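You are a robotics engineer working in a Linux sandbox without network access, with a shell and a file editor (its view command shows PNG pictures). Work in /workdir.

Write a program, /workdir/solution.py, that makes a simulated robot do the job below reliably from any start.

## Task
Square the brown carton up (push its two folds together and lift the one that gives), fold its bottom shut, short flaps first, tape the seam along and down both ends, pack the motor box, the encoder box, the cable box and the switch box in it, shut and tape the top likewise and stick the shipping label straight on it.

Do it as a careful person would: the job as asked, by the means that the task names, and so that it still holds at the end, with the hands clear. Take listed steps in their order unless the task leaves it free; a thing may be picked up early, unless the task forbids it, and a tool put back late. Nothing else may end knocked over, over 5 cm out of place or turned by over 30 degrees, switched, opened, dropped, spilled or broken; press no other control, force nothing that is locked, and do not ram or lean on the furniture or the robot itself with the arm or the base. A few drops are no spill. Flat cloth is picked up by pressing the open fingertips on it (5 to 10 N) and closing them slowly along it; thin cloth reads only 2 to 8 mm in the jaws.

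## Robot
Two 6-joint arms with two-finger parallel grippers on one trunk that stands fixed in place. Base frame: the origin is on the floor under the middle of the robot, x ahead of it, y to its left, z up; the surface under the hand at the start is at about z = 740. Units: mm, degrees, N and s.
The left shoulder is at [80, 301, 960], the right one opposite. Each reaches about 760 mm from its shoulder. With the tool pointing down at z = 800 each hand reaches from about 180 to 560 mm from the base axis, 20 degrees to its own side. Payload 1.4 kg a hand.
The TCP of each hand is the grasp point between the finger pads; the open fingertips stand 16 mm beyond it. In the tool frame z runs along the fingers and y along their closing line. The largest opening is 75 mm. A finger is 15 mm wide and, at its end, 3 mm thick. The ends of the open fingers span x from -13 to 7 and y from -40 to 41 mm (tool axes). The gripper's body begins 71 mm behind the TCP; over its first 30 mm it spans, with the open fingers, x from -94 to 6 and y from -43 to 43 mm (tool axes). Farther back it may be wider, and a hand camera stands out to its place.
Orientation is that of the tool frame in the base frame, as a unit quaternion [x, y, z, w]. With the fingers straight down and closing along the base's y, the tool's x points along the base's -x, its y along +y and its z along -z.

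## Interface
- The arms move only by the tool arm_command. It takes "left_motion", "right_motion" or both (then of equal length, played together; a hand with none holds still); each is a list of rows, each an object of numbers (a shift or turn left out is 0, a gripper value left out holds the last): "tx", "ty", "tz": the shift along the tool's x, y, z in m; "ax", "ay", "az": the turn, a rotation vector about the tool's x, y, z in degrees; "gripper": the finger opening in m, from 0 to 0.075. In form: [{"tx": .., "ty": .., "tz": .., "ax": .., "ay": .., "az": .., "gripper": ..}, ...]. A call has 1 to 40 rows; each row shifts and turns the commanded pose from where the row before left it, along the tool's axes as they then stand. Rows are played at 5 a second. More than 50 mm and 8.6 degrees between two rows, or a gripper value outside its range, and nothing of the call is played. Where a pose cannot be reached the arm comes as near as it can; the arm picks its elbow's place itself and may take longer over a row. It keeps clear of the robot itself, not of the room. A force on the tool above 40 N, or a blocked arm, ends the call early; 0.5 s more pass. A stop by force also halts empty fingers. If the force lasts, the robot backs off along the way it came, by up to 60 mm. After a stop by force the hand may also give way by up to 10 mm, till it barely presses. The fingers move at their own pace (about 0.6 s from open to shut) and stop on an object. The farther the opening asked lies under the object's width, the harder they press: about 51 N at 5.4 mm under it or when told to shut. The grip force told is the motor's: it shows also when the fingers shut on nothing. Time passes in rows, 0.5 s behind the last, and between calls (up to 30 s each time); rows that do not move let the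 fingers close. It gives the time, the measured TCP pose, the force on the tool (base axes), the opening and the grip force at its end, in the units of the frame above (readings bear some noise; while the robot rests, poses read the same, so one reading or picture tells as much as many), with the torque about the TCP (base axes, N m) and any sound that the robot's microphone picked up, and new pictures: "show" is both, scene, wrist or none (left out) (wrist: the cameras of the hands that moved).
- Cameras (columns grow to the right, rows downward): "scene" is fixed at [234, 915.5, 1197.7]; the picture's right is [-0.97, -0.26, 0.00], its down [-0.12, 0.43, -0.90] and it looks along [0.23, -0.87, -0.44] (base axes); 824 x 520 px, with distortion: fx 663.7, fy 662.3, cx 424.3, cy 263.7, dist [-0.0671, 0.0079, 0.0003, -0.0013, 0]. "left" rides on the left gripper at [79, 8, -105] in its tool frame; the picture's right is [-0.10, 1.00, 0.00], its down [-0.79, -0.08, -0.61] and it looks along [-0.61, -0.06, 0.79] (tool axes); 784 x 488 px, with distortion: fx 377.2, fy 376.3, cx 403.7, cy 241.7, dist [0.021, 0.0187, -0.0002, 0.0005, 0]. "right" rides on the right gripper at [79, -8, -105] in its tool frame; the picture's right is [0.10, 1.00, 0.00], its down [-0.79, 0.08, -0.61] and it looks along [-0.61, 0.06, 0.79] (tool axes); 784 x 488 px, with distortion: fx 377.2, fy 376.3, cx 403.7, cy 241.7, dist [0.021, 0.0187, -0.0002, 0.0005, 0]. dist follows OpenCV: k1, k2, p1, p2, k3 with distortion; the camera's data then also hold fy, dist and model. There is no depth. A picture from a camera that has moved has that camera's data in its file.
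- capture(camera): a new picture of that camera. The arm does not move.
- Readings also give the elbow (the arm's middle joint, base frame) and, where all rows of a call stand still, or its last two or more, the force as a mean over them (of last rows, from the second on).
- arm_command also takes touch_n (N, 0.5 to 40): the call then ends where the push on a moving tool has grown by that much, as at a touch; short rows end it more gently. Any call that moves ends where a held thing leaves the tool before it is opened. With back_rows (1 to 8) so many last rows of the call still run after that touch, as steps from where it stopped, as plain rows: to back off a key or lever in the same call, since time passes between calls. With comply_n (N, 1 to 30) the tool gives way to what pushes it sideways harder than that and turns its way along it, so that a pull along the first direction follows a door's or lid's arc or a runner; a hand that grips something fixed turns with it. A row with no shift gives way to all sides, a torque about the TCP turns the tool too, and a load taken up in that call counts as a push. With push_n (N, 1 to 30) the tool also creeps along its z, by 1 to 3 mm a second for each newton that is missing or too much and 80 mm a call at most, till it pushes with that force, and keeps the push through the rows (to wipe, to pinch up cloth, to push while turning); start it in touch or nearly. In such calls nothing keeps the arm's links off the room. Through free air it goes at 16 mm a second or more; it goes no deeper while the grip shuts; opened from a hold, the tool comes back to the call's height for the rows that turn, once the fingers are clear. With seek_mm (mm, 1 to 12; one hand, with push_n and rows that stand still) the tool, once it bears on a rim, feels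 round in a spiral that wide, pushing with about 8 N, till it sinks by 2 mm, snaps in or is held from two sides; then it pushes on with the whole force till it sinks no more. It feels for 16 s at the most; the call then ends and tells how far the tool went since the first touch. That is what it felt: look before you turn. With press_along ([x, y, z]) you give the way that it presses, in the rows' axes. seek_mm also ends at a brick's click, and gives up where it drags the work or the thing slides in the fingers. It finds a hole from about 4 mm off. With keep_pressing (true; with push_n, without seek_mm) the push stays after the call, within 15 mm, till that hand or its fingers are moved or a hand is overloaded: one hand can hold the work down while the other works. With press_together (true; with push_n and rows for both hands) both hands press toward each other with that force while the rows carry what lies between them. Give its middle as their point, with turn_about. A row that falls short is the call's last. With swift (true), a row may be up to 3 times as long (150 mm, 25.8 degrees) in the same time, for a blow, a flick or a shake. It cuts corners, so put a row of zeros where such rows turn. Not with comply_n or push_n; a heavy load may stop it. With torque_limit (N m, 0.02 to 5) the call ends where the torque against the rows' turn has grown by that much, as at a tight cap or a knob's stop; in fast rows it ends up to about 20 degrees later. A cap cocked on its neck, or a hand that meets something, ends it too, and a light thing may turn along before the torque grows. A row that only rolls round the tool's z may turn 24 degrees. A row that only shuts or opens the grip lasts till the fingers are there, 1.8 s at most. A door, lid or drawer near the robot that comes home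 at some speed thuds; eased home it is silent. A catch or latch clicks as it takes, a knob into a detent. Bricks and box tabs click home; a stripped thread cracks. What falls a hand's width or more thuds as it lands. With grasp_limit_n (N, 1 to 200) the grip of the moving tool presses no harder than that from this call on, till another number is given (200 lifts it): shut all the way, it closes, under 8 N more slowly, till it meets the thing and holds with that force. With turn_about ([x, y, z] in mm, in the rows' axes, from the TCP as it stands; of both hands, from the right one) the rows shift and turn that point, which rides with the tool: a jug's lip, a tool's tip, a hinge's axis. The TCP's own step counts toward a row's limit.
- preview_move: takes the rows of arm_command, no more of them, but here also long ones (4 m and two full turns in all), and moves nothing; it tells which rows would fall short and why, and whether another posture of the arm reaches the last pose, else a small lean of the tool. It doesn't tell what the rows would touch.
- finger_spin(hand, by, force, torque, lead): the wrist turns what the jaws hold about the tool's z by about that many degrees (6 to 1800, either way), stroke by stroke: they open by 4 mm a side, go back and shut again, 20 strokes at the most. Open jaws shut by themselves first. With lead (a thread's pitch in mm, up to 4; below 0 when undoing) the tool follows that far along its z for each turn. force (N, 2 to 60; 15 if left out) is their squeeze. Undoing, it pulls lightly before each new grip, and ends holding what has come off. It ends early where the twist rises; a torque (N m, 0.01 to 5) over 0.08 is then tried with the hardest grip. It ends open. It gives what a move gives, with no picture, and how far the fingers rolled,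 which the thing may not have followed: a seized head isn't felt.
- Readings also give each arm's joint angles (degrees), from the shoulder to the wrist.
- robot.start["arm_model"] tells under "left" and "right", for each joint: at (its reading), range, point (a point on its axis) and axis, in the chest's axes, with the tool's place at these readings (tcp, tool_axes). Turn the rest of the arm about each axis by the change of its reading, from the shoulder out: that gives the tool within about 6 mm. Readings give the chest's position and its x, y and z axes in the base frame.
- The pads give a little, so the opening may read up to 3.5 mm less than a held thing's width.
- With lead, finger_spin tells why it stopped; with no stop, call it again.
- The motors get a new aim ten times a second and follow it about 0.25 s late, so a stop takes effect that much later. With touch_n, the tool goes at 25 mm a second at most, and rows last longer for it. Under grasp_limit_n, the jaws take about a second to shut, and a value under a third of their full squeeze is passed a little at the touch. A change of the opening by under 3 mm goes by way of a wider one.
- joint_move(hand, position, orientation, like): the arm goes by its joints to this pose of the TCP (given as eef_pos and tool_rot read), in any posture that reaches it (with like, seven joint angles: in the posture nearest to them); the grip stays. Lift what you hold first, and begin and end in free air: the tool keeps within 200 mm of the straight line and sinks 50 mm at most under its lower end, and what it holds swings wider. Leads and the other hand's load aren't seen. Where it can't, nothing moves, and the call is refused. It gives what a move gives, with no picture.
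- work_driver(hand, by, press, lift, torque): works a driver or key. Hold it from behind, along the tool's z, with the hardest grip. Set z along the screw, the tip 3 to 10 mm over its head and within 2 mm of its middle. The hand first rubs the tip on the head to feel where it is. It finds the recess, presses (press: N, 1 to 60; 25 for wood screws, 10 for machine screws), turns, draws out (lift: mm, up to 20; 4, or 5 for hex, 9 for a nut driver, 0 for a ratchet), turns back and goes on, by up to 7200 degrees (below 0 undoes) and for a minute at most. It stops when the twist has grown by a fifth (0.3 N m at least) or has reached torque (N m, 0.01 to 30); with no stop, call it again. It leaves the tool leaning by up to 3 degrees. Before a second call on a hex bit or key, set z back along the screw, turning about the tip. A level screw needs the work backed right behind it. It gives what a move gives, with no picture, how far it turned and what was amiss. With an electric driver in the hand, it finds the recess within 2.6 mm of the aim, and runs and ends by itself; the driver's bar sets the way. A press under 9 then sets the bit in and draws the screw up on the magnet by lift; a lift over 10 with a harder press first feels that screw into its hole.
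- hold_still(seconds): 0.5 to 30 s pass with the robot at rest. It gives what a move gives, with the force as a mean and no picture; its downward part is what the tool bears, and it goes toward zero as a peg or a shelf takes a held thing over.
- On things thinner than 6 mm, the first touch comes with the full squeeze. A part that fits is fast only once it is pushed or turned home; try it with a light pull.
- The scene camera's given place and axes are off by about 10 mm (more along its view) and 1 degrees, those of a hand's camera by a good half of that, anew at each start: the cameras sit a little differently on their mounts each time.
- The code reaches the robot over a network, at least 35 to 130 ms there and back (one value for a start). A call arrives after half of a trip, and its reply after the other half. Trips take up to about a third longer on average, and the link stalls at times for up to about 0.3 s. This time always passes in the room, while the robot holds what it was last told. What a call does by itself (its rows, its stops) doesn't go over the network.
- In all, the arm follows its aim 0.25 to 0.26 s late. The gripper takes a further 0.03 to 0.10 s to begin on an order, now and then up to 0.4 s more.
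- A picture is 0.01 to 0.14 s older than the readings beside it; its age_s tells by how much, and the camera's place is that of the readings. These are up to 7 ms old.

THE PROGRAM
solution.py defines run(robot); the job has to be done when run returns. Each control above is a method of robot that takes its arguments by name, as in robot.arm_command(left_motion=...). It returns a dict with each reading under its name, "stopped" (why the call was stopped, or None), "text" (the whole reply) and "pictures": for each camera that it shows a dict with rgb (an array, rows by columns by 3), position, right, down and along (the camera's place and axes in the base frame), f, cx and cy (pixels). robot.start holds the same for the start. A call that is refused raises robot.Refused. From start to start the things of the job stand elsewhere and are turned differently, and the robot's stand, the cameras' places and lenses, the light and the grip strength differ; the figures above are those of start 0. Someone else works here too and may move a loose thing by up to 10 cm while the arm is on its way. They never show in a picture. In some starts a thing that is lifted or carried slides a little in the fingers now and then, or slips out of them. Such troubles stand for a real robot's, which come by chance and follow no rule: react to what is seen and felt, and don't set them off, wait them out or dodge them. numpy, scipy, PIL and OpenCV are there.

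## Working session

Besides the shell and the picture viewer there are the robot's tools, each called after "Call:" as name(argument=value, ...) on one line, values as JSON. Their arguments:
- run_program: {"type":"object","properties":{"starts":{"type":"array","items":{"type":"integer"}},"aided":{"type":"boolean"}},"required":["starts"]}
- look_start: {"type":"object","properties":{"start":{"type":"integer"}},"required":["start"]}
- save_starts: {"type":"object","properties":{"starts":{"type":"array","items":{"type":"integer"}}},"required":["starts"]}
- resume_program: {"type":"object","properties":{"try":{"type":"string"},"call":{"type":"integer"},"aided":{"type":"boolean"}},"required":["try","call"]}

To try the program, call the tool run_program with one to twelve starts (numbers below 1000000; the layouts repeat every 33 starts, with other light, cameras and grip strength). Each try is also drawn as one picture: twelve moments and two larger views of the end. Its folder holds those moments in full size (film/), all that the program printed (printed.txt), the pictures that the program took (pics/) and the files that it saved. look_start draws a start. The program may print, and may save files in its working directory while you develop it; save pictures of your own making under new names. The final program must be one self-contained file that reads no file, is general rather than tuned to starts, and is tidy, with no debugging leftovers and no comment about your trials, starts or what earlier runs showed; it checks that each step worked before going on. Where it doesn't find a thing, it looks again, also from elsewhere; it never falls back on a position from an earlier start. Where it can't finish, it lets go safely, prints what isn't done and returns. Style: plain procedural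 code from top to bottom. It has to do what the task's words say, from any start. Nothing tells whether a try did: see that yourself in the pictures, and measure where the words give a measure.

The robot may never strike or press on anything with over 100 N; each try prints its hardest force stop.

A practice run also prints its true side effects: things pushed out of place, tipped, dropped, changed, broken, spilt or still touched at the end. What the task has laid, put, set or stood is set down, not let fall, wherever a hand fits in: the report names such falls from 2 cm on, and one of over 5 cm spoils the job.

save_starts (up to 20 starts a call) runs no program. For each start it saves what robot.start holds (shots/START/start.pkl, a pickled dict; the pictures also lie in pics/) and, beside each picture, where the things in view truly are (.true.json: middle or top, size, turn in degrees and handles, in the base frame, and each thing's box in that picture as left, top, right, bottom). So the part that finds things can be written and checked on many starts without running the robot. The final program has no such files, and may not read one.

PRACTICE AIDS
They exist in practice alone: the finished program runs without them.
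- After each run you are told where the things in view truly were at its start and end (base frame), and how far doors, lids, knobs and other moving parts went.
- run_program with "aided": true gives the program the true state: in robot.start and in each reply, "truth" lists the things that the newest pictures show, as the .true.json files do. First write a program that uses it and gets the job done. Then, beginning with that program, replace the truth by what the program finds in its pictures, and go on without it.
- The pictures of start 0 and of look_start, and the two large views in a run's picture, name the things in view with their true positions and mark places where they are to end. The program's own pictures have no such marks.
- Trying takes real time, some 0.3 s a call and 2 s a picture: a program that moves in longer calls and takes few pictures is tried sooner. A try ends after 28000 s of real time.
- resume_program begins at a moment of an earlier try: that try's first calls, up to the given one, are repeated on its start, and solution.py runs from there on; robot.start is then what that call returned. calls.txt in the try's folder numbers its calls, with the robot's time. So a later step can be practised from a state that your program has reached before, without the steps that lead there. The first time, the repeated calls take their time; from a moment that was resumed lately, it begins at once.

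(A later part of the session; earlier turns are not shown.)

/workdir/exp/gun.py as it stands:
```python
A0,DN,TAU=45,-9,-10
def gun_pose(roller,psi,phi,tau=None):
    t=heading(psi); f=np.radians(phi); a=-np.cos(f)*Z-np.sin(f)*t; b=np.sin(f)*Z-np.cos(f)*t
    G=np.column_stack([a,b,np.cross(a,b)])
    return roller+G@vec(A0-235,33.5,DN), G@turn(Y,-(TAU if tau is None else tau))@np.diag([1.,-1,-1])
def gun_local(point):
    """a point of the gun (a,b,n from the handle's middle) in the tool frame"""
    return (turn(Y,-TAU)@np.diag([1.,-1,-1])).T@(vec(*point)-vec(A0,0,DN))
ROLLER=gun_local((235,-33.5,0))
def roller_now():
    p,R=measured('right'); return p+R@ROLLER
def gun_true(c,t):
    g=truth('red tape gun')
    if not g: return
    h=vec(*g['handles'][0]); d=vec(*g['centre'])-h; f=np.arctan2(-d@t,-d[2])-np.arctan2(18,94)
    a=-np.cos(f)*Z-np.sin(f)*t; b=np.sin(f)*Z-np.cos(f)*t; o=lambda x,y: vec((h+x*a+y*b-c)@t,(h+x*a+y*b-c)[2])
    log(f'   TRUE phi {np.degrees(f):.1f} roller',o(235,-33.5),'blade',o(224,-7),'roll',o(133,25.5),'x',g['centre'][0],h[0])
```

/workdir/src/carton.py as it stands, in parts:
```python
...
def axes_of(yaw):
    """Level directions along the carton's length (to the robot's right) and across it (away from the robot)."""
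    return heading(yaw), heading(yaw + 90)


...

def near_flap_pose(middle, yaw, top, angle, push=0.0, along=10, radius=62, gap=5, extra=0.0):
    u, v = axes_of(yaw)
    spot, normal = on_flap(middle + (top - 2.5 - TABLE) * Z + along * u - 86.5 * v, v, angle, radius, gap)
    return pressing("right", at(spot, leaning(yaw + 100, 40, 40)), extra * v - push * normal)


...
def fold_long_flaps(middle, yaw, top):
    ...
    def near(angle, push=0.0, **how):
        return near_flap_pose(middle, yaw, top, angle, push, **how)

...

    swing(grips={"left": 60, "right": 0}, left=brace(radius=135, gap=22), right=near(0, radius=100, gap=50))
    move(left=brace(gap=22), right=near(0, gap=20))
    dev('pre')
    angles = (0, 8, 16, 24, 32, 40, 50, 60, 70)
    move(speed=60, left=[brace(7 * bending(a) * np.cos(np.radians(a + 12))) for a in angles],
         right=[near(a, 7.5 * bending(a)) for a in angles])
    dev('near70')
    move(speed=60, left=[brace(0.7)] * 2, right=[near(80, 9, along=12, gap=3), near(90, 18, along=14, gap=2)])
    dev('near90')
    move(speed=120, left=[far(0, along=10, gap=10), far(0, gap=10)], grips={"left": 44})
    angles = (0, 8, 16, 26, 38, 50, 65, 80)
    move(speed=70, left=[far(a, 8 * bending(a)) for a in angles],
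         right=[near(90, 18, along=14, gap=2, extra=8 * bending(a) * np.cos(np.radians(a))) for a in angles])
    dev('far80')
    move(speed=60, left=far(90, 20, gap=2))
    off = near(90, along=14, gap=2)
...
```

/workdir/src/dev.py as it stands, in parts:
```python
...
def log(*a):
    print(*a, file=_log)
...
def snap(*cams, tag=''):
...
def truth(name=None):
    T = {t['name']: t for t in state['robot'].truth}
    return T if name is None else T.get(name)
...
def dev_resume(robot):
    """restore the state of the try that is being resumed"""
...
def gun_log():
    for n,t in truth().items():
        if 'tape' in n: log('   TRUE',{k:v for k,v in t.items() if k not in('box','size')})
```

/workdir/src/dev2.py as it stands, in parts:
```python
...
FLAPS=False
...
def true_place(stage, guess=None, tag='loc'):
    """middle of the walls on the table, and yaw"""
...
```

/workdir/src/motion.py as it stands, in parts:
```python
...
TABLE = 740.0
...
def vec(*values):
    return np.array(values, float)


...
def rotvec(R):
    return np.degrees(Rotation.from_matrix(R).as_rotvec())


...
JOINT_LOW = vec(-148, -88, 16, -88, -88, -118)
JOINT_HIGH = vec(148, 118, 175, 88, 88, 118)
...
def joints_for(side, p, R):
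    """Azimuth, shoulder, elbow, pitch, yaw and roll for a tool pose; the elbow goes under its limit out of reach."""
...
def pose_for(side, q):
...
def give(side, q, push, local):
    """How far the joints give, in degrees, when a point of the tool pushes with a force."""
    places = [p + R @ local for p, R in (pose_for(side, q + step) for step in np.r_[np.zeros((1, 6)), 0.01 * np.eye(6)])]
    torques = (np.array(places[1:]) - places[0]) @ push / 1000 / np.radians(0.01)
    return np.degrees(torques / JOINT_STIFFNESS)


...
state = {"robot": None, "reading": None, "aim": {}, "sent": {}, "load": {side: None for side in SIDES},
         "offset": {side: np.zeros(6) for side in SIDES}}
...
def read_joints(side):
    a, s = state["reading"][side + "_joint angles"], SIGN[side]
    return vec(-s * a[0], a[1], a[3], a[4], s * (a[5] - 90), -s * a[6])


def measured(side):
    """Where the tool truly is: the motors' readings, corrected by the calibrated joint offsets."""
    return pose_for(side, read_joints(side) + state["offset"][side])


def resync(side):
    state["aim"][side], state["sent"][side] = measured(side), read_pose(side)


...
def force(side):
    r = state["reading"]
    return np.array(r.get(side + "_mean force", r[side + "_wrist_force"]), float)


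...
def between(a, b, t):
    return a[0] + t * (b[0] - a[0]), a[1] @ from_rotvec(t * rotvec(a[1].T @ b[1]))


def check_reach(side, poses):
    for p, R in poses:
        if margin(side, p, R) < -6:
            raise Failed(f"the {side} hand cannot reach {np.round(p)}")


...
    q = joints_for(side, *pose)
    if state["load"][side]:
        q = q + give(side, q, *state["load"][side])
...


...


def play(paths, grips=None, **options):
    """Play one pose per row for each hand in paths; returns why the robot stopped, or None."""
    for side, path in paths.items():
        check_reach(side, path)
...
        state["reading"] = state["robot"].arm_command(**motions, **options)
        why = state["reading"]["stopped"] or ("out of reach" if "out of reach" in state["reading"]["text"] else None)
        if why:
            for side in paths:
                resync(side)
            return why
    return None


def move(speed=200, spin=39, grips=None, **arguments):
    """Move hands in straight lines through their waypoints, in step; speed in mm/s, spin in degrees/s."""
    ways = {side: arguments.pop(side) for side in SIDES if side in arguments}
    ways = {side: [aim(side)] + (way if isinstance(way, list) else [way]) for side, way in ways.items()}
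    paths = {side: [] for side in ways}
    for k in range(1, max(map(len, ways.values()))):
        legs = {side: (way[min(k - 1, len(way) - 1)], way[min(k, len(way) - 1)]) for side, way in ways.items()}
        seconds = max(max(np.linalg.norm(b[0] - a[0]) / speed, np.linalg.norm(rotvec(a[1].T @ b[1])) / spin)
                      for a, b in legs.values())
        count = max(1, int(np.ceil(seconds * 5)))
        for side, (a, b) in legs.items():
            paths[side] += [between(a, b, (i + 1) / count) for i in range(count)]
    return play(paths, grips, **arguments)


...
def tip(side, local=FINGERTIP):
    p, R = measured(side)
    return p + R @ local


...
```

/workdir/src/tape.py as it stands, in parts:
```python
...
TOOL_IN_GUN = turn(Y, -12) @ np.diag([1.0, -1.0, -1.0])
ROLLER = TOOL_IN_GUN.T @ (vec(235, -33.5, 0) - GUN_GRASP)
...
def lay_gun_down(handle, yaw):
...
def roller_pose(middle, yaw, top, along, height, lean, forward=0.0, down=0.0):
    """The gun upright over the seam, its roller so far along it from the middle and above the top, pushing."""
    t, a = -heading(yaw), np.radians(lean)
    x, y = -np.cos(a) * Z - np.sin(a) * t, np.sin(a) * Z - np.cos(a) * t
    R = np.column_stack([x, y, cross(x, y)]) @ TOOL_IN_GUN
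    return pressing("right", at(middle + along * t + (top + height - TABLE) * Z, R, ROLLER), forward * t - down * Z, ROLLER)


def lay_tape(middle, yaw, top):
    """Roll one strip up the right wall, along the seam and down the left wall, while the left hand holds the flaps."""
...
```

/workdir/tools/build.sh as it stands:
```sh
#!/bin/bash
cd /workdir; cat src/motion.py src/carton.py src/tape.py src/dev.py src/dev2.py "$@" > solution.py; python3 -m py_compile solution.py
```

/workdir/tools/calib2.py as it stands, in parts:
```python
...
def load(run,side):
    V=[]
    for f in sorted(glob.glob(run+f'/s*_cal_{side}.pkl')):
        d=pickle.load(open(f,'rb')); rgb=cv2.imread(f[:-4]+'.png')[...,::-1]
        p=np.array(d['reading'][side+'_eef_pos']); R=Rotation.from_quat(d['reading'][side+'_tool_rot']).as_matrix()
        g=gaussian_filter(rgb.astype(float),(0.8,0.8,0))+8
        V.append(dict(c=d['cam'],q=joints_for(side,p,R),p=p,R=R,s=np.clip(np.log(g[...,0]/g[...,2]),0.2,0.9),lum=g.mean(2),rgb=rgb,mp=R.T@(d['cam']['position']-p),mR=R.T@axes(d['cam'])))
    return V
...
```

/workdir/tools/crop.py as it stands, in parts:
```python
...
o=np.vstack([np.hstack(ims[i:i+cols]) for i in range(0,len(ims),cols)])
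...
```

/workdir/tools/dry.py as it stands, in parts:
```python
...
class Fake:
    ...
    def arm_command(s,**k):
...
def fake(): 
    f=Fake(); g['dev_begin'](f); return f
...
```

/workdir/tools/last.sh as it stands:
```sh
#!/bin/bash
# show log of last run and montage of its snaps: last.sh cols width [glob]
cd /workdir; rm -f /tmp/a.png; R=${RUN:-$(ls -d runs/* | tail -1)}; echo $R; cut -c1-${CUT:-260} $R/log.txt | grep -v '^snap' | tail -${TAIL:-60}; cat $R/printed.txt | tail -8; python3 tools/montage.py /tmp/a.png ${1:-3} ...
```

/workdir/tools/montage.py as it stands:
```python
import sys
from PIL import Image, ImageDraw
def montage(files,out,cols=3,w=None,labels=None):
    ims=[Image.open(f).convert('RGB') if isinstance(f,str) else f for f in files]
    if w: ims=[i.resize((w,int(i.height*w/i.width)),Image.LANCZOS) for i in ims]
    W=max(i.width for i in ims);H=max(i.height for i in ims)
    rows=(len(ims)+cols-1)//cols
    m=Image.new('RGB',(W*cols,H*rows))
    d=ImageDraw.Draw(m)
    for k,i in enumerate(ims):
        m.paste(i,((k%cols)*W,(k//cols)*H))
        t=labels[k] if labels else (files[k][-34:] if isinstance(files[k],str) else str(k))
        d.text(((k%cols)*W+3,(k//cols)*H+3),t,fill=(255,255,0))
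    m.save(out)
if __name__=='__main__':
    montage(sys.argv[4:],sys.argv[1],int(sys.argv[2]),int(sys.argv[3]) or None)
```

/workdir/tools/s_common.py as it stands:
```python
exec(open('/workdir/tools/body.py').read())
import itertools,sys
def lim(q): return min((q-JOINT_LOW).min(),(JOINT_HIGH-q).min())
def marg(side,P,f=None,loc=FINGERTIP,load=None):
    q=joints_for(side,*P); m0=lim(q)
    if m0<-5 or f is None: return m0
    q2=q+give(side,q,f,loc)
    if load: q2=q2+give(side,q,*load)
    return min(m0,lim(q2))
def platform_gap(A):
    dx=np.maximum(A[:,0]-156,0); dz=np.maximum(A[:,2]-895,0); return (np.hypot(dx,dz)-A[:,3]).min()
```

```bash
cd /workdir && CUT=200 tools/last.sh 4 400
```

```text
runs/054_start4
resumed /workdir/runs/053_start4/states.pkl 97
#98 t=150.9 rt=3  R[ 385.8 -421.   901.8] e[ 2.   2.2 -3.2] F[-2.5  0.7 -5.5] w21.8 
   TRUE {'name': 'red tape gun', 'centre': [393.0, -369.0, 912.0], 'yaw': 55.0, 'tilt': 2, 'foot_top_z': [879.0, 945.0], 'handles': [[355.0, -456.0, 914.0]]}
#100 t=152.2 rt=8  R[ 385.6 -423.   927. ] e[ 1.8  0.2 -3. ] F[ 0.7  0.1 -4.8] w21.8 
   TRUE {'name': 'red tape gun', 'centre': [393.0, -369.0, 937.0], 'yaw': 55.0, 'tilt': 2, 'foot_top_z': [904.0, 969.0], 'handles': [[355.0, -456.0, 939.0]]}
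#102 t=153.4 rt=12  R[ 385.1 -421.9  957.1] e[ 1.3  1.2 -2.9] F[ 0.  -0.3 -5.2] w21.8 
   TRUE {'name': 'red tape gun', 'centre': [393.0, -369.0, 967.0], 'yaw': 55.0, 'tilt': 2, 'foot_top_z': [934.0, 1000.0], 'handles': [[354.0, -455.0, 969.0]]}
#104 t=155.7 rt=20  R[ 385.  -423.3  779.7] e[ 1.2 -0.1 -0.3] F[ 0.   1.4 -2.4] w21.8 
   TRUE {'name': 'red tape gun', 'centre': [395.0, -371.0, 791.0], 'yaw': 55.0, 'tilt': 2, 'foot_top_z': [757.0, 824.0], 'handles': [[356.0, -458.0, 793.0]]}
#106 t=157.9 rt=28  R[ 385.2 -422.   927.7] e[ 1.4  1.2 -2.3] F[-0.2 -0.7 -3.8] w21.8 
   TRUE {'name': 'red tape gun', 'centre': [393.0, -369.0, 938.0], 'yaw': 55.0, 'tilt': 2, 'foot_top_z': [904.0, 971.0], 'handles': [[354.0, -456.0, 940.0]]}
#108 t=159.3 rt=33  R[ 384.1 -422.   781. ] e[0.3 1.2 1. ] F[ 0.3  0.  -1.9] w21.8 
   TRUE {'name': 'red tape gun', 'centre': [394.0, -370.0, 791.0], 'yaw': 55.0, 'tilt': 2, 'foot_top_z': [758.0, 825.0], 'handles': [[355.0, -457.0, 793.0]]}
#110 t=160.8 rt=38  R[ 383.1 -422.   927.6] e[-0.7  1.1 -2.4] F[-0.1  1.5 -6.1] w21.8 
   TRUE {'name': 'red tape gun', 'centre': [391.0, -369.0, 937.0], 'yaw': 55.0, 'tilt': 2, 'foot_top_z': [904.0, 970.0], 'handles': [[352.0, -455.0, 939.0]]}
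```

```bash
cd /workdir && python3 - <<'E'
s=open('src/motion.py').read()
a=s.index('def play(paths'); b=s.index('def move(')
s=s[:a]+'''def command_for(side, pose):
    """What to ask of the motors for a true tool pose, given the load in the hand and the joint offsets."""
    q = joints_for(side, *pose)
    if state["load"][side]:
        q = q + give(side, q, *state["load"][side])
    return pose_for(side, np.clip(q - state["offset"][side], JOINT_LOW, JOINT_HIGH))


def step_between(a, b):
    return np.r_[a[1].T @ (b[0] - a[0]) / 1000, rotvec(a[1].T @ b[1])]


def play(paths, grips=None, **options):
    """Play one pose per row for each hand in paths; returns why the robot stopped, or None."""
    for side, path in paths.items():
        check_reach(side, path)
    rows = {side: [] for side in paths}
    for poses in zip(*paths.values()):
        legs = {side: (state["sent"][side], command_for(side, pose)) for side, pose in zip(paths, poses)}
        steps = [step_between(*leg) for leg in legs.values()]
        parts = 1 + int(max(max(np.linalg.norm(s[:3]) / 0.0495, np.linalg.norm(s[3:]) / 8.5) for s in steps))
        for (side, (a, b)), pose in zip(legs.items(), poses):
            for k in range(parts):
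                step = step_between(between(a, b, k / parts), between(a, b, (k + 1) / parts))
                rows[side].append(dict(zip(("tx", "ty", "tz", "ax", "ay", "az"), map(float, step))))
            state["aim"][side], state["sent"][side] = pose, b
    for side, width in (grips or {}).items():
        rows[side][0]["gripper"] = float(np.clip(width, 0, 75)) / 1000
    for first in range(0, len(rows[side]), 40):
        motions = {side + "_motion": rows[side][first:first + 40] for side in rows}
        state["reading"] = state["robot"].arm_command(**motions, **options)
        why = state["reading"]["stopped"] or ("out of reach" if "out of reach" in state["reading"]["text"] else None)
        if why:
            for side in paths:
                resync(side)
            return why
    return None


'''+s[b:]
open('src/motion.py','w').write(s)
s=open('src/carton.py').read()
s=s.replace("radius=60, gap=5, extra=0.0","radius=62, gap=5, extra=0.0").replace("along=22, radius=55, gap=2","along=14, gap=2").replace("near(80, 9, along=16, gap=3)","near(80, 9, along=12, gap=3)")
open('src/carton.py','w').write(s)
E
cat > exp/p4.py <<'E'
def run(robot):
    global FLAPS
    dev_resume(robot); FLAPS=True
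    m,yaw=vec(369.7,-54.9,TABLE),-49
    h=vec(355,-456,TABLE)
    lay_tape(m,yaw,930)
    lay_gun_down(h,55)
    m,yaw=true_place('inverted',m); log(m,yaw); gun_log()
E
tools/build.sh exp/p4.py
```

```text
(no output)
```

Call:
resume_program(try="054_start4", call=110, aided=true)

```text
start 4: the program crashed; ended at 220 s after 28 calls; force stops 1, the hardest at 51 N; side effects: none; picture: runs/055_start4/film.png
truly, at the start (base frame, mm): brown carton middle [430.0, 105.0, 742.0], turned -90.0 degrees; motor box middle [492.0, 329.0, 760.0], turned -51.0 degrees; brown carton inside top [385.0, 105.0, 828.0], turned -90.0 degrees; encoder box middle [512.0, 459.0, 757.0], turned -89.0 degrees; cable box middle [634.0, 184.0, 754.0], turned -118.0 degrees; switch box middle [625.0, 440.0, 755.0], turned 146.0 degrees; shipping label middle [625.0, -335.0, 815.0], turned -90.0 degrees; tennis ball middle [360.0, 500.0, 777.0], turned -90.0 degrees; brown carton back bottom flap middle [336.0, -65.0, 752.0], turned to 0.0 degrees (shut 90.0, open 0.0); brown carton right bottom flap middle [340.0, -100.0, 745.0], turned to -0.0 degrees (shut 90.0, open 0.0); white dish middle [360.0, 500.0, 751.0], turned -90.0 degrees; brown carton back wall middle [430.0, -65.0, 752.0], turned to 178.0 degrees (shut 90.0, open 0.0); brown carton front bottom flap middle [336.0, 105.0, 742.0], turned to 0.0 degrees (shut 90.0, open 0.0); brown carton right wall middle [430.0, -100.0, 745.0], turned to 2.0 degrees (shut 90.0, open 0.0); blue shorts middle [26.0, 643.0, 766.0], its own corners (two of the hem, then the upper outer ends) [[76.0, 628.0, 741.0], [-6.0, 598.0, 741.0], [-17.0, 655.0, 761.0], [-9.0, 674.0, 741.0]], the middle of its top edge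 [-56.0, 623.0, 759.0], 28% lying open; brown carton left bottom flap middle [340.0, 140.0, 749.0], turned to 0.0 degrees (shut 90.0, open 0.0)
truly, at the end (base frame, mm): motor box middle [492.0, 329.0, 760.0], turned -51.0 degrees; encoder box middle [512.0, 459.0, 757.0], turned -89.0 degrees; cable box middle [634.0, 184.0, 754.0], turned -118.0 degrees; switch box middle [625.0, 440.0, 755.0], turned 146.0 degrees; shipping label middle [625.0, -335.0, 816.0], turned -90.0 degrees; red tape gun middle [409.0, -380.0, 769.0], turned 55.0 degrees
truly, parts that move: brown carton back bottom flap turns from 90 (shut) to 0 (open) degrees: 0 at the start, 0 to 90.3 on the way, 90.2 at the end; brown carton right bottom flap turns from 90 (shut) to 0 (open) degrees: -0 at the start, -0 to 91.5 on the way, 91.2 at the end; brown carton back wall turns from 90 (shut) to 0 (open) degrees: 178 at the start, 92.2 to 178 on the way, 92.2 at the end; brown carton front bottom flap turns from 90 (shut) to 0 (open) degrees: 0 at the start, 0 to 90.4 on the way, 90.3 at the end; brown carton right wall turns from 90 (shut) to 0 (open) degrees: 2 at the start, 2 to 87.8 on the way, 87.8 at the end; brown carton left bottom flap turns from 90 (shut) to 0 (open) degrees: 0 at the start, 0 to 91.9 on the way, 90.6 at the end; brown carton left wall turns from 90 (shut) to 0 (open) degrees: 87.8 at the start, 87.8 to 87.8 on the way, 87.8 at the end; brown carton left top flap turns from 90 (shut) to 0 (open) degrees: 0 at the start, -3.8 to 0 on the way, -1.2 at the end
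Traceback (most recent call last):
  File "solution.py", line 727, in run
    m,yaw=true_place('inverted',m); log(m,yaw); gun_log()
          ~~~~~~~~~~^^^^^^^^^^^^^^
  File "solution.py", line 713, in true_place
    t=truth('brown carton'); yaw=wrap(t['yaw']+65,180)-65; u,v=axes_of(yaw); c=vec(*t['centre'][:2],TABLE)
                                      ~^^^^^^^
TypeError: 'NoneType' object is not subscriptable
```

```bash
cd /workdir && CUT=200 tools/last.sh 4 400
```

```text
runs/055_start4
resumed /workdir/runs/054_start4/states.pkl 110
#111 t=167.4 rt=18  R[ 519.7 -215.6 1184.7] e[-0.1 -1.7 -5.3] F[ 3.9  0.  -1.1] w21.8 
#112 t=169.2 rt=23  R[ 507.8 -202.4 1057. ] e[-2.2  0.2 -1. ] F[ 0.4 -0.8 -2.6] w21.8 
   TRUE c[304.0, -112.0, 876.0] yaw-49.0 tilt90 babo=90.3 frbo=90.3 frto=6.9 lebo=91.9 leto=0.0 lewa=87.8 ribo=91.5 rito=-0.0
#114 t=171.5 rt=31  R[ 488.6 -180.6 1052.3] e[ 29.1 -28.7  13.6] F[ 2.2 -5.8 -4. ] w21.8 
#115 t=176.1 rt=42  R[ 381.9  -53.6 1132.6] e[22.2  8.8 72.7] F[ 1.6 -1.   5.3] w21.8 heard: rip, rip, rip
   TRUE c[304.0, -113.0, 876.0] yaw-49.0 tilt90 babo=90.3 frbo=90.4 frto=6.9 lebo=91.9 leto=0.0 lewa=87.8 ribo=91.5 rito=-0.0
#117 t=178.6 rt=48  L[323.7   1.7 962.9] e[3.3 2.2 3.5] F[ 1.  -0.7 -0.4] w43.9 
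   TRUE c[305.0, -112.0, 876.0] yaw-49.0 tilt90 babo=90.3 frbo=90.4 frto=6.8 lebo=91.9 leto=0.0 lewa=87.8 ribo=91.5 rito=-0.0
#119 t=180.6 rt=54  L[409.8  51.9 966.2] e[0.9 2.4 1.8] F[-5.3  0.2 -2.2] w0.0 
#120 t=182.8 rt=60  L[394.7  47.5 936.6] e[ 16.4 -12.9  58.9] F[ 1.2  4.  15. ] w0.0 
   TRUE c[303.0, -114.0, 876.0] yaw-49.0 tilt90 babo=90.3 frbo=90.4 frto=8.3 lebo=91.9 leto=0.0 lewa=87.8 ribo=91.5 rito=-0.0
#122 t=186.6 rt=71  R[ 236.7  112.4 1079.7] e[ 1.8  0.6 -1. ] F[-0.4 -3.6 -5.9] w21.8 heard: rip, rip
   TRUE c[302.0, -114.0, 876.0] yaw-49.0 tilt90 babo=90.3 frbo=90.4 frto=8.5 lebo=91.9 leto=0.0 lewa=87.8 ribo=91.5 rito=-0.0
#124 t=190.1 rt=80  R[ 202.8  149.  1009. ] e[-9.7 14.4  8.9] F[-3.4  3.5 -3.3] w21.8 
   TRUE c[302.0, -116.0, 876.0] yaw-49.0 tilt90 babo=90.3 frbo=90.3 frto=2.0 lebo=91.9 leto=0.0 lewa=87.8 ribo=91.5 rito=-0.0
#126 t=192.7 rt=87  R[ 188.5  161.2 1112.9] e[ -3.3  -2.3 -31.9] F[-1.6 -2.6 -8.8] w21.8 the left forearm leant on something, up to 5 N
   TRUE c[302.0, -116.0, 876.0] yaw-49.0 tilt90 babo=90.3 frbo=90.3 frto=2.2 lebo=91.8 leto=0.0 lewa=87.8 ribo=91.5 rito=-0.0
#128 t=194.4 rt=93  L[ 434.4   72.2 1001.4] e[-0.8 -0.2  1.9] F[-5.9 -1.5 -1.7] w0.0 the left forearm leant on something, up to 7 N
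#129 t=202.8 rt=110  R[ 388.  -416.3  937.6] e[7.2 2.9 7.6] F[-3.8  2.3 -0.6] w21.8 the left forearm leant on something, up to 6 N ; heard: snap
#130 t=204.5 rt=116  R[ 396.2 -391.3  934.5] e[ 15.4  27.8 158.5] F[-0.9 -1.1  5.1] w21.8 stops so far: 1, the hardest at 51 N ; stopped in row 6 (right hand): the force on the tool passed its limit a
#131 t=209.7 rt=130  R[ 396.4 -428.8  769.4] e[15.6 -9.6 10.4] F[-1.1  0.3  3.4] w21.8 heard: thud, thud ; stops so far: 1, the hardest at 51 N
#132 t=210.5 rt=131  R[ 394.5 -429.8  762.5] e[ 13.7 -10.7   4.5] F[-1.4  0.3  3.2] w22.0 stops so far: 1, the hardest at 51 N
#133 t=211.6 rt=134  R[ 387.5 -436.1  756.1] e[  6.7 -16.9  -1.9] F[-1.1 -0.8  1.5] w59.8 stops so far: 1, the hardest at 51 N
#134 t=212.8 rt=135  R[ 382.1 -427.7  860.9] e[ 1.3 -8.6 -9.1] F[-3.4  2.2 -1.2] w59.8 stops so far: 1, the hardest at 51 N
#135 t=219.4 rt=146  L[ 252.2  172.9 1074.1] e[ 1.8 -1.1  5.2] F[1.6 0.8 2.3] w74.9 R[ 255.6 -284.8 1052.2] e[  5.3  -0.9 -16.7] F[ 0.  -0.9 -2.5] w74.9 stops so far: 1, the hardest at 51 N
   TRUE 
  File "solution.py", line 727, in run
    m,yaw=true_place('inverted',m); log(m,yaw); gun_log()
          ~~~~~~~~~~^^^^^^^^^^^^^^
  File "solution.py", line 713, in true_place
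    t=truth('brown carton'); yaw=wrap(t['yaw']+65,180)-65; u,v=axes_of(yaw); c=vec(*t['centre'][:2],TABLE)
                                      ~^^^^^^^
TypeError: 'NoneType' object is not subscriptable
```

View /tmp/a.png

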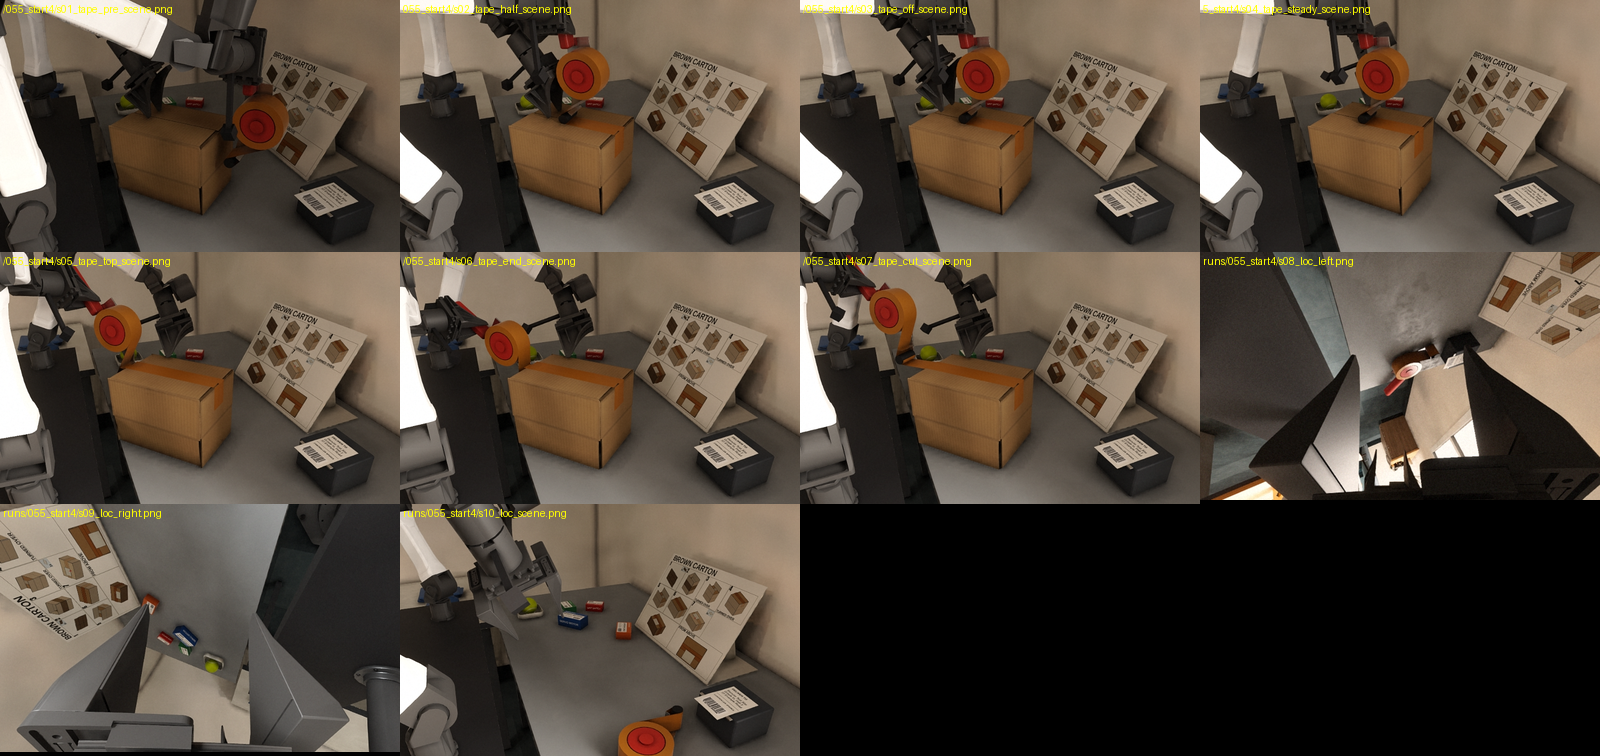

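```bash
cd /workdir && cat > /tmp/a.py <<'E'
exec(open('/workdir/tools/dry.py').read())
import glob
f=fake(); m,yaw=vec(369.7,-54.9,930),-49; u,v=axes_of(yaw)
for p in sorted(glob.glob('/workdir/runs/055_start4/s0[1-7]*.pkl')):
    d=pickle.load(open(p,'rb')); state['reading']=d['reading']; r=tip('right',ROLLER)-m
    R=measured('right')[1]@TOOL_IN_GUN.T; lean=np.degrees(np.arctan2(R[:,0]@u,-R[2,0]))
    T={t['name']:t for t in d['truth']}; gg=T.get('red tape gun'); tr=''
    if gg:
        h=vec(*gg['handles'][0]); dd=vec(*gg['centre'])-h; ff=np.arctan2(dd@u,-dd[2])-np.arctan2(18,94)
        a=-np.cos(ff)*Z+np.sin(ff)*u; b=np.sin(ff)*Z+np.cos(ff)*u; q=h+235*a-33.5*b-m; tr=f'true lean {np.degrees(ff):.0f} s {-q@u:.0f} z {q[2]:.0f}'
    F=force('right')
    print(p[-22:],f's {-r@u:.0f} v {r@v:.0f} z {r[2]:.0f} lean {lean:.0f}',tr,'F',np.round([-F@u,F@v,F[2]],1),read_joints('right'))
for pt in ((-136,-62,0),(-20,12,10),(105,12,38),(136,-30,54)):
    p0=roller_pose(vec(385,-45,740),-40,930,*pt); r0=p0[0]+p0[1]@ROLLER; u,v=axes_of(-40); o=[]
    for F in ((1,0),(0,1)):
        p1=roller_pose(vec(385,-45,740),-40,930,*pt,*F); d=p1[0]+p1[1]@ROLLER-r0; o.append(np.round([-d@u,d@v,d[2]],1))
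    print(pt,'per N forward',o[0],'per N down',o[1])
E
python3 /tmp/a.py; python3 tools/crop.py 2>&1 | tail -2; sed -n 1,12p tools/crop.py
```

```text
                          ~~~~~~~~^^^
IndexError: list index out of range
import cv2,numpy as np,glob,sys
# crop.py glob x0 y0 x1 y1 scale cols [gamma]
g,x0,y0,x1,y1,sc,cols=sys.argv[1],*map(int,sys.argv[2:6]),float(sys.argv[6]),int(sys.argv[7])
R=sorted(glob.glob('/workdir/runs/*'))[-1]
fs=sorted(glob.glob(g if '/' in g else R+'/'+g))
ims=[cv2.putText(cv2.resize(cv2.imread(f)[y0:y1,x0:x1],None,fx=sc,fy=sc,interpolation=cv2.INTER_CUBIC),f.split('/')[-1][:-4],(2,12),0,0.45,(0,255,255)) for f in fs]
while len(ims)%cols: ims.append(ims[-1]*0)
o=np.vstack([np.hstack(ims[i:i+cols]) for i in range(0,len(ims),cols)])
if len(sys.argv)>8: o=np.clip(300*(o/255)**float(sys.argv[8]),0,255).astype(np.uint8)
cv2.imwrite('/tmp/a.png',o)Traceback (most recent call last):
  File "/tmp/a.py", line 5, in <module>
    d=pickle.load(open(p,'rb')); state['reading']=d['reading']; r=tip('right',ROLLER)-m
                                                                  ~~~^^^^^^^^^^^^^^^^
  File "<string>", line 643, in tip
ValueError: could not convert string to float: 'right'
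```

```bash
cd /workdir && sed -i '/^def tip(p, R)/d' src/dev.py && tools/build.sh exp/p4.py && python3 /tmp/a.py; python3 tools/crop.py 's0[567]*.png' 130 60 430 330 1.6 3 0.7
```

```text
s01_tape_pre_scene.pkl s -167 v -3 z -63 lean -0 true lean 0 s -161 z -62 F [-0.9 -0.2 -2.6] [  0.4  -0.8 119.2 -10.5  37.8  -8.5]
02_tape_half_scene.pkl s 6 v -0 z 10 lean 6 true lean 7 s 11 z 11 F [-1.8  0.6  5.3] [ 36.4 -20.9 119.7   4.8   4.1  -5.6]
s03_tape_off_scene.pkl s 6 v 0 z 10 lean 6 true lean 7 s 11 z 11 F [-1.8  1.8  5.2] [ 36.4 -20.9 119.7   4.7   4.1  -5.6]
_tape_steady_scene.pkl s 7 v -1 z 9 lean 6 true lean 7 s 12 z 10 F [-0.3 -0.7  5.8] [ 36.4 -20.9 119.8   4.8   4.1  -5.4]
s05_tape_top_scene.pkl s 136 v -4 z -27 lean 33 true lean 35 s 139 z -31 F [-2.5 -2.7 -5.9] [ 84.4   0.1 114.   -4.5 -47.5 -19.2]
s06_tape_end_scene.pkl s 128 v -5 z -58 lean 55 true lean 55 s 133 z -62 F [ 4.9 -0.3 -3.3] [ 93.3  20.6 114.3 -28.7 -64.9 -40.2]
s07_tape_cut_scene.pkl s 186 v -15 z 17 lean 40 true lean 41 s 192 z 11 F [-0.9 -2.9 -8.8] [ 93.2  12.4  91.3  11.9 -58.6 -18.6]
(-136, -62, 0) per N forward [16.  -3.5 -2.8] per N down [ 3.2 -4.9 -6.6]
(-20, 12, 10) per N forward [12.3 -1.7 -2.5] per N down [ 2.7 -7.4 -9.1]
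(105, 12, 38) per N forward [11.5  5.1 -0.6] per N down [ 0.8 -3.3 -6.2]
(136, -30, 54) per N forward [10.2  5.2 -2. ] per N down [ 2.1 -0.6 -5.3]
```

View /tmp/a.png

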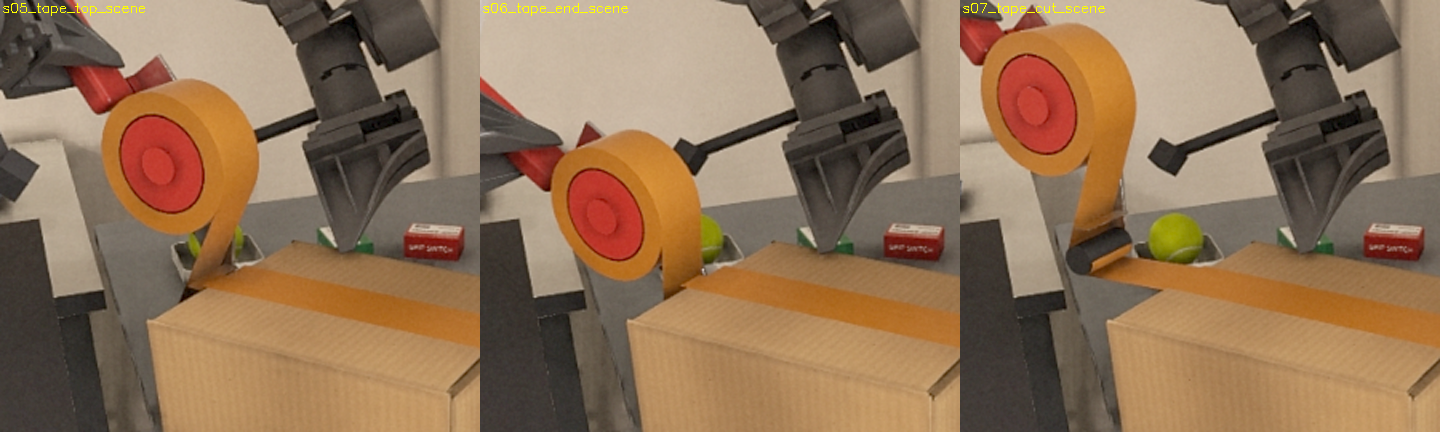

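```bash
cd /workdir && cat >> src/dev2.py <<'E'
def roller_log(m,yaw,top):
    u,v=axes_of(yaw); c=vec(m[0],m[1],top); r=tip('right',ROLLER)-c; R=measured('right')[1]@TOOL_IN_GUN.T; F=force('right'); tr=''
    gg=truth('red tape gun')
    if gg:
        h=vec(*gg['handles'][0]); dd=vec(*gg['centre'])-h; ff=np.arctan2(dd@u,-dd[2])-np.arctan2(18,94)
        a=-np.cos(ff)*Z+np.sin(ff)*u; b=np.sin(ff)*Z+np.cos(ff)*u; q=h+235*a-33.5*b-c; tr=f'true lean {np.degrees(ff):.0f} s {-q@u:.0f} z {q[2]:.0f}'
    log(f'   ROLLER s {-r@u:.0f} v {r@v:.0f} z {r[2]:.0f} lean {np.degrees(np.arctan2(R[:,0]@u,-R[2,0])):.0f}',tr,'F',np.round([-F@u,F@v,F[2]],1))
E
cat > exp/p6.py <<'E'
def run(robot):
    dev_resume(robot)
    m,yaw=vec(368,-56,TABLE),-49
    def go(tag,*points,speed=60):
        move(speed=speed, right=[roller_pose(m, yaw, 930, *p) for p in points]); snap('scene',tag=tag); roller_log(m,yaw,930)
    go('tilt',(8,12,-10,0,6),(8,12,-33,0,6))
    go('roll',(75,12,-33,0,6))
    go('lift',(75,12,-33),(75,45,-10))
    go('back',(60,14,20),(60,12,20,0,6))
    go('roll',(90,12,20,0,6))
    go('lift',(90,12,20),(90,45,20))
E
tools/build.sh exp/p6.py
```

```text
(no output)
```

Call:
resume_program(try="055_start4", call=120, aided=true)

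```text
start 4: the program ran to its end; ended at 198 s after 12 calls; force stops 0; side effects: spares carton back bottom is still touched; tape gun is still touched; picture: runs/056_start4/film.png
truly, at the start (base frame, mm): brown carton middle [430.0, 105.0, 742.0], turned -90.0 degrees; motor box middle [492.0, 329.0, 760.0], turned -51.0 degrees; brown carton inside top [385.0, 105.0, 828.0], turned -90.0 degrees; encoder box middle [512.0, 459.0, 757.0], turned -89.0 degrees; cable box middle [634.0, 184.0, 754.0], turned -118.0 degrees; switch box middle [625.0, 440.0, 755.0], turned 146.0 degrees; shipping label middle [625.0, -335.0, 815.0], turned -90.0 degrees; tennis ball middle [360.0, 500.0, 777.0], turned -90.0 degrees; brown carton back bottom flap middle [336.0, -65.0, 752.0], turned to 0.0 degrees (shut 90.0, open 0.0); brown carton right bottom flap middle [340.0, -100.0, 745.0], turned to -0.0 degrees (shut 90.0, open 0.0); white dish middle [360.0, 500.0, 751.0], turned -90.0 degrees; brown carton back wall middle [430.0, -65.0, 752.0], turned to 178.0 degrees (shut 90.0, open 0.0); brown carton front bottom flap middle [336.0, 105.0, 742.0], turned to 0.0 degrees (shut 90.0, open 0.0); brown carton right wall middle [430.0, -100.0, 745.0], turned to 2.0 degrees (shut 90.0, open 0.0); blue shorts middle [26.0, 643.0, 766.0], its own corners (two of the hem, then the upper outer ends) [[76.0, 628.0, 741.0], [-6.0, 598.0, 741.0], [-17.0, 655.0, 761.0], [-9.0, 674.0, 741.0]], the middle of its top edge [-56.0, 623.0, 759.0], 28% lying open; brown carton left bottom flap middle [340.0, 140.0, 749.0], turned to 0.0 degrees (shut 90.0, open 0.0)
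truly, at the end (base frame, mm): brown carton middle [302.0, -115.0, 876.0], turned -49.0 degrees; brown carton inside top [367.0, -58.0, 921.0], turned -49.0 degrees; encoder box middle [512.0, 459.0, 757.0], turned -89.0 degrees; switch box middle [625.0, 440.0, 755.0], turned 146.0 degrees; shipping label middle [625.0, -335.0, 815.0], turned -90.0 degrees; red tape gun middle [299.0, 14.0, 1123.0], turned -41.0 degrees; brown carton back bottom flap middle [404.0, -34.0, 927.0], turned to 90.2 degrees (shut 90.0, open 0.0); brown carton left bottom flap middle [317.0, -2.0, 921.0], turned to 91.9 degrees (shut 90.0, open 0.0); brown carton back wall middle [437.0, -6.0, 876.0], turned to 92.2 degrees (shut 90.0, open 0.0); brown carton left wall middle [290.0, 32.0, 876.0], turned to 87.8 degrees (shut 90.0, open 0.0); brown carton front bottom flap middle [334.0, -87.0, 926.0], turned to 90.3 degrees (shut 90.0, open 0.0); brown carton right bottom flap middle [422.0, -119.0, 922.0], turned to 91.5 degrees (shut 90.0, open 0.0); brown carton left top flap middle [290.0, 32.0, 786.0], turned to 0.0 degrees (shut 90.0, open 0.0); brown carton right wall middle [450.0, -152.0, 876.0], turned to 87.8 degrees (shut 90.0, open 0.0); brown carton front top flap middle [307.0, -110.0, 782.0], turned to 8.7 degrees (shut 90.0, open 0.0); brown carton right top flap middle [450.0, -152.0, 786.0], turned to -0.0 degrees (shut 90.0, open 0.0)
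truly, parts that move: brown carton back bottom flap turns from 90 (shut) to 0 (open) degrees: 0 at the start, 0 to 90.3 on the way, 90.2 at the end; brown carton right bottom flap turns from 90 (shut) to 0 (open) degrees: -0 at the start, -0 to 91.5 on the way, 91.5 at the end; brown carton back wall turns from 90 (shut) to 0 (open) degrees: 178 at the start, 92.2 to 178 on the way, 92.2 at the end; brown carton front bottom flap turns from 90 (shut) to 0 (open) degrees: 0 at the start, 0 to 90.4 on the way, 90.3 at the end; brown carton right wall turns from 90 (shut) to 0 (open) degrees: 2 at the start, 2 to 87.8 on the way, 87.8 at the end; brown carton left bottom flap turns from 90 (shut) to 0 (open) degrees: 0 at the start, 0 to 91.9 on the way, 91.9 at the end; brown carton left wall turns from 90 (shut) to 0 (open) degrees: 87.8 at the start, 87.8 to 87.8 on the way, 87.8 at the end; brown carton left top flap turns from 90 (shut) to 0 (open) degrees: 0 at the start, 0 to 0 on the way, 0 at the end
```

```bash
cd /workdir && CUT=200 tools/last.sh 4 400;  python3 tools/crop.py 's*.png' 200 90 500 320 1.7 3 0.7
```

```text
runs/056_start4
resumed /workdir/runs/055_start4/states.pkl 120
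#121 t=186.0 rt=6  R[ 459.  -144.8 1085.4] e[ 3.1  5.  33. ] F[0.3 0.2 1.8] w21.8 
   ROLLER s 1 v 4 z 11 lean -32 true lean -31 s 14 z 12 F [-0.   0.4  1.8]
#123 t=187.8 rt=13  R[ 413.8  -93.8 1083.3] e[ 5.1  6.9 38.7] F[ 1.2 -1.4  4.3] w21.8 heard: rip
   ROLLER s 72 v 3 z 11 lean -33 true lean -32 s 83 z 11 F [-1.8 -0.   4.3]
#125 t=191.1 rt=21  R[ 368.7  -43.  1151.3] e[-0.2  0.3 -5. ] F[ 0.7 -0.9 -4.5] w21.8 
   ROLLER s 77 v -0 z 41 lean -11 true lean -10 s 86 z 37 F [-1.1 -0.1 -4.5]
#127 t=194.3 rt=28  R[ 312.3   18.3 1131.4] e[ 6.   4.9 46.5] F[-0.2  0.8  5.4] w21.8 heard: rip
   ROLLER s 60 v -3 z 11 lean 20 true lean 20 s 69 z 10 F [0.7 0.4 5.4]
#129 t=195.6 rt=32  R[ 296.3   37.  1131. ] e[ 8.6  0.4 43.5] F[-0.6  0.9  4.1] w21.8 heard: rip
   ROLLER s 80 v -3 z 12 lean 21 true lean 22 s 85 z 9 F [1.1 0.1 4.1]
#131 t=197.7 rt=37  R[ 292.9   41.9 1164.7] e[-0.8 -1.2 -0.3] F[-1.4 -1.5 -6.5] w21.8 
   ROLLER s 90 v 1 z 44 lean 20 true lean 20 s 97 z 42 F [-0.2 -2.  -6.5]
```

View /tmp/a.png

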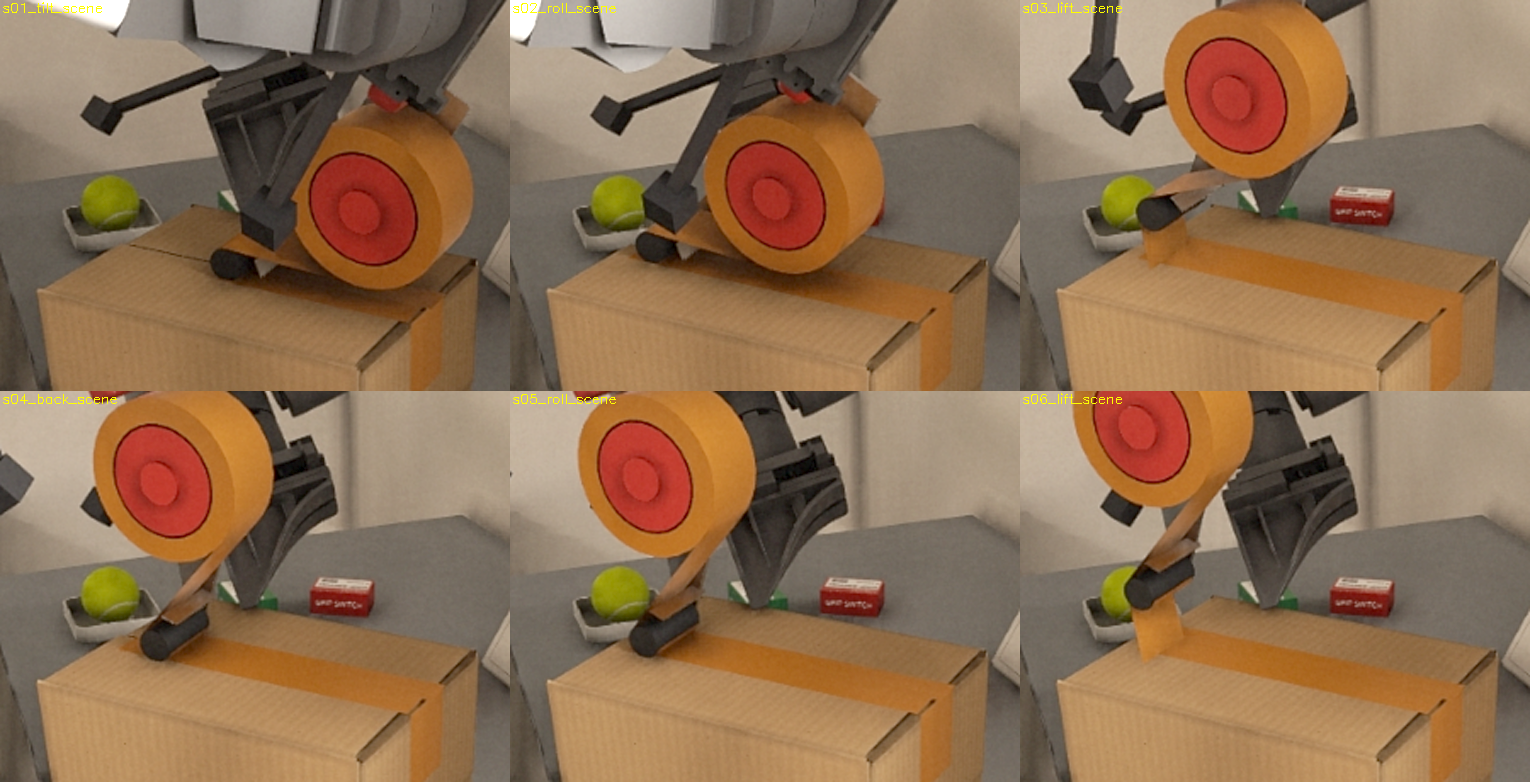

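```bash
cd /workdir && cat exp/cut.py; for r in $(grep -l "heard: .*snap" runs/0[34]*/log.txt); do echo $r; grep -B3 -A2 "heard: .*snap" $r | grep -v '^snap' | cut -c1-170; done | head -70; cat tools/s_tape.py | head -30
```

```text
def cut_test(steps,c=vec(386,-2,930),t=heading(88),speed=40,edge=121):
    rb=state['robot']; rb.quiet=True
    for s,z,phi in steps:
        move(right=pressing('right',gun_pose(c+s*t+z*Z,88,phi),0.5*t,ROLLER),speed=speed,spin=15)
        r=roller_now()-c; p,R=measured('right'); a=(R@turn(Y,-TAU)@np.diag([1.,-1,-1]))[:,0]; a=R@(turn(Y,-TAU)@np.diag([1.,-1,-1])).T@X
        f=np.degrees(np.arctan2(-a@t,-a[2]))-1; d=vec(r@t-3-edge,r[2]-4); L=np.linalg.norm(d)
        th=np.degrees(np.arctan2(d[0],-d[1])-np.arcsin(12/L))+f
        txt=state['reading']['text']; heard=[l for l in txt.split('\n') if 'heard' in l]
        log(f'#{rb.n} {d} phi {f:.0f} span {L:.0f} theta {th:.0f} F',force('right'),heard)
        if 'snap' in txt: break
    rb.quiet=False
runs/043_start4/log.txt
resumed /workdir/runs/042_start4/states.pkl 140
#141 t=168.7 rt=1  L[276.1 299.3 884.4] e[-14.9 -80.7  21.2] F[ 0.3 -0.1  0. ] w43.7 left hand out of reach, approached as far as the arm can: row 1 (row 1: the arm would
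#142 t=170.8 rt=5  R[ 397.1  179.5 1095.7] e[-3.3 -4.1  5.7] F[ 0.8 -3.7 -2.8] w21.8 heard: snap
   roller [  7.7 297.   11. ] F [ 0.8 -3.7 -2.8]
runs/044_start4/log.txt
resumed /workdir/runs/042_start4/states.pkl 140
#141 [ 74.7 -22.3] phi 2 span 78 theta 67 F [ 0.4  3.1 -4.5] []
#142 [84. -1.] phi -3 span 84 theta 78 F [ 0.   2.7 -4.5] []
#143 [89.7  1.9] phi -5 span 90 theta 78 F [ 0.1 -0.9 -2.8] ['heard: snap']
runs/046_start4/log.txt
   LOW MARGIN right 0.7 [ 403.1  262.  1045.5] [ 73.3  80.8  16.9 -29.7 -67.4 -56.9]
#137 [ 54.9 -58.9] phi 34 span 81 theta 68 F [-1.9 -9.4 -2.7] []
   LOW MARGIN right -1.6 [ 402.6  261.1 1054.8] [ 73.4  81.1  14.6 -29.8 -67.7 -55. ]
#138 [ 66.6 -54.4] phi 30 span 86 theta 73 F [ 0.6  5.2 -5.2] ['heard: snap']
   TRUE phi 31.5 roller [185.3 -55.8] blade [168.5 -32.6] roll [188.4  62. ] x 385.0 383.0
exec(open('/workdir/tools/s_common.py').read()); exec(open('/workdir/exp/gun.py').read())
def gun_pts(r,psi,phi):
    t=heading(psi); f=np.radians(phi); a=-np.cos(f)*Z-np.sin(f)*t; b=np.sin(f)*Z-np.cos(f)*t; n=cross(a,b)
    L=[(x,0,0,16) for x in range(-55,70,15)]+[(133+42*np.cos(k),25.5+42*np.sin(k),z,12) for k in np.linspace(0,6.28,14) for z in (-15,15)]+[(x,y,z,12) for x,y in ((235,-33.5),(226,-17),(200,-20),(170,-25)) for z in (-18,18)]
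    return np.array([(*(r+(x-235)*a+(y+33.5)*b+z*n),rad) for x,y,z,rad in L])
def path(c,psi):
    t=heading(psi)
    return [(c+s*t+z*Z,f,F) for s,z,f,F in ((-165,-60,0,(0,0)),(-136,-60,0,(5,0)),(-136,0,0,(3,0)),(-110,12,5,(0,-7)),(-20,12,10,(0,-7)),(40,12,25,(0,-7)),(110,12,38,(0,-6)),(155,10,46,(0,0)),(150,-15,52,(0,0)),(136,-15,54,(-4,0)),(136,-58,54,(-4,0)),(175,-30,45,(0,0)),(190,30,35,(0,0)))]
for psi,cy in ((130,-50),(135,-40),(140,-40),(145,-30),(150,-30)):
  for TAU in (0,10,20):
    t=heading(psi); m=[];pg=[]
    for c in [vec(cx,cy,z) for cx in (350,390,435) for z in (930,848)]:
        m.append(min(marg('right',gun_pose(r,psi,f),F[0]*t+F[1]*Z,gun_local((235,-33.5,0)),(4.2*Z,gun_local((110,5,-3)))) for r,f,F in path(c,psi)))
        pg.append(min(min(platform_gap(gun_pts(r,psi,f)),platform_gap(arm_pts('right',*gun_pose(r,psi,f),22,True))) for r,f,F in path(c,psi)))
    print(psi,TAU,np.round(m),'platform',np.round(pg))
```

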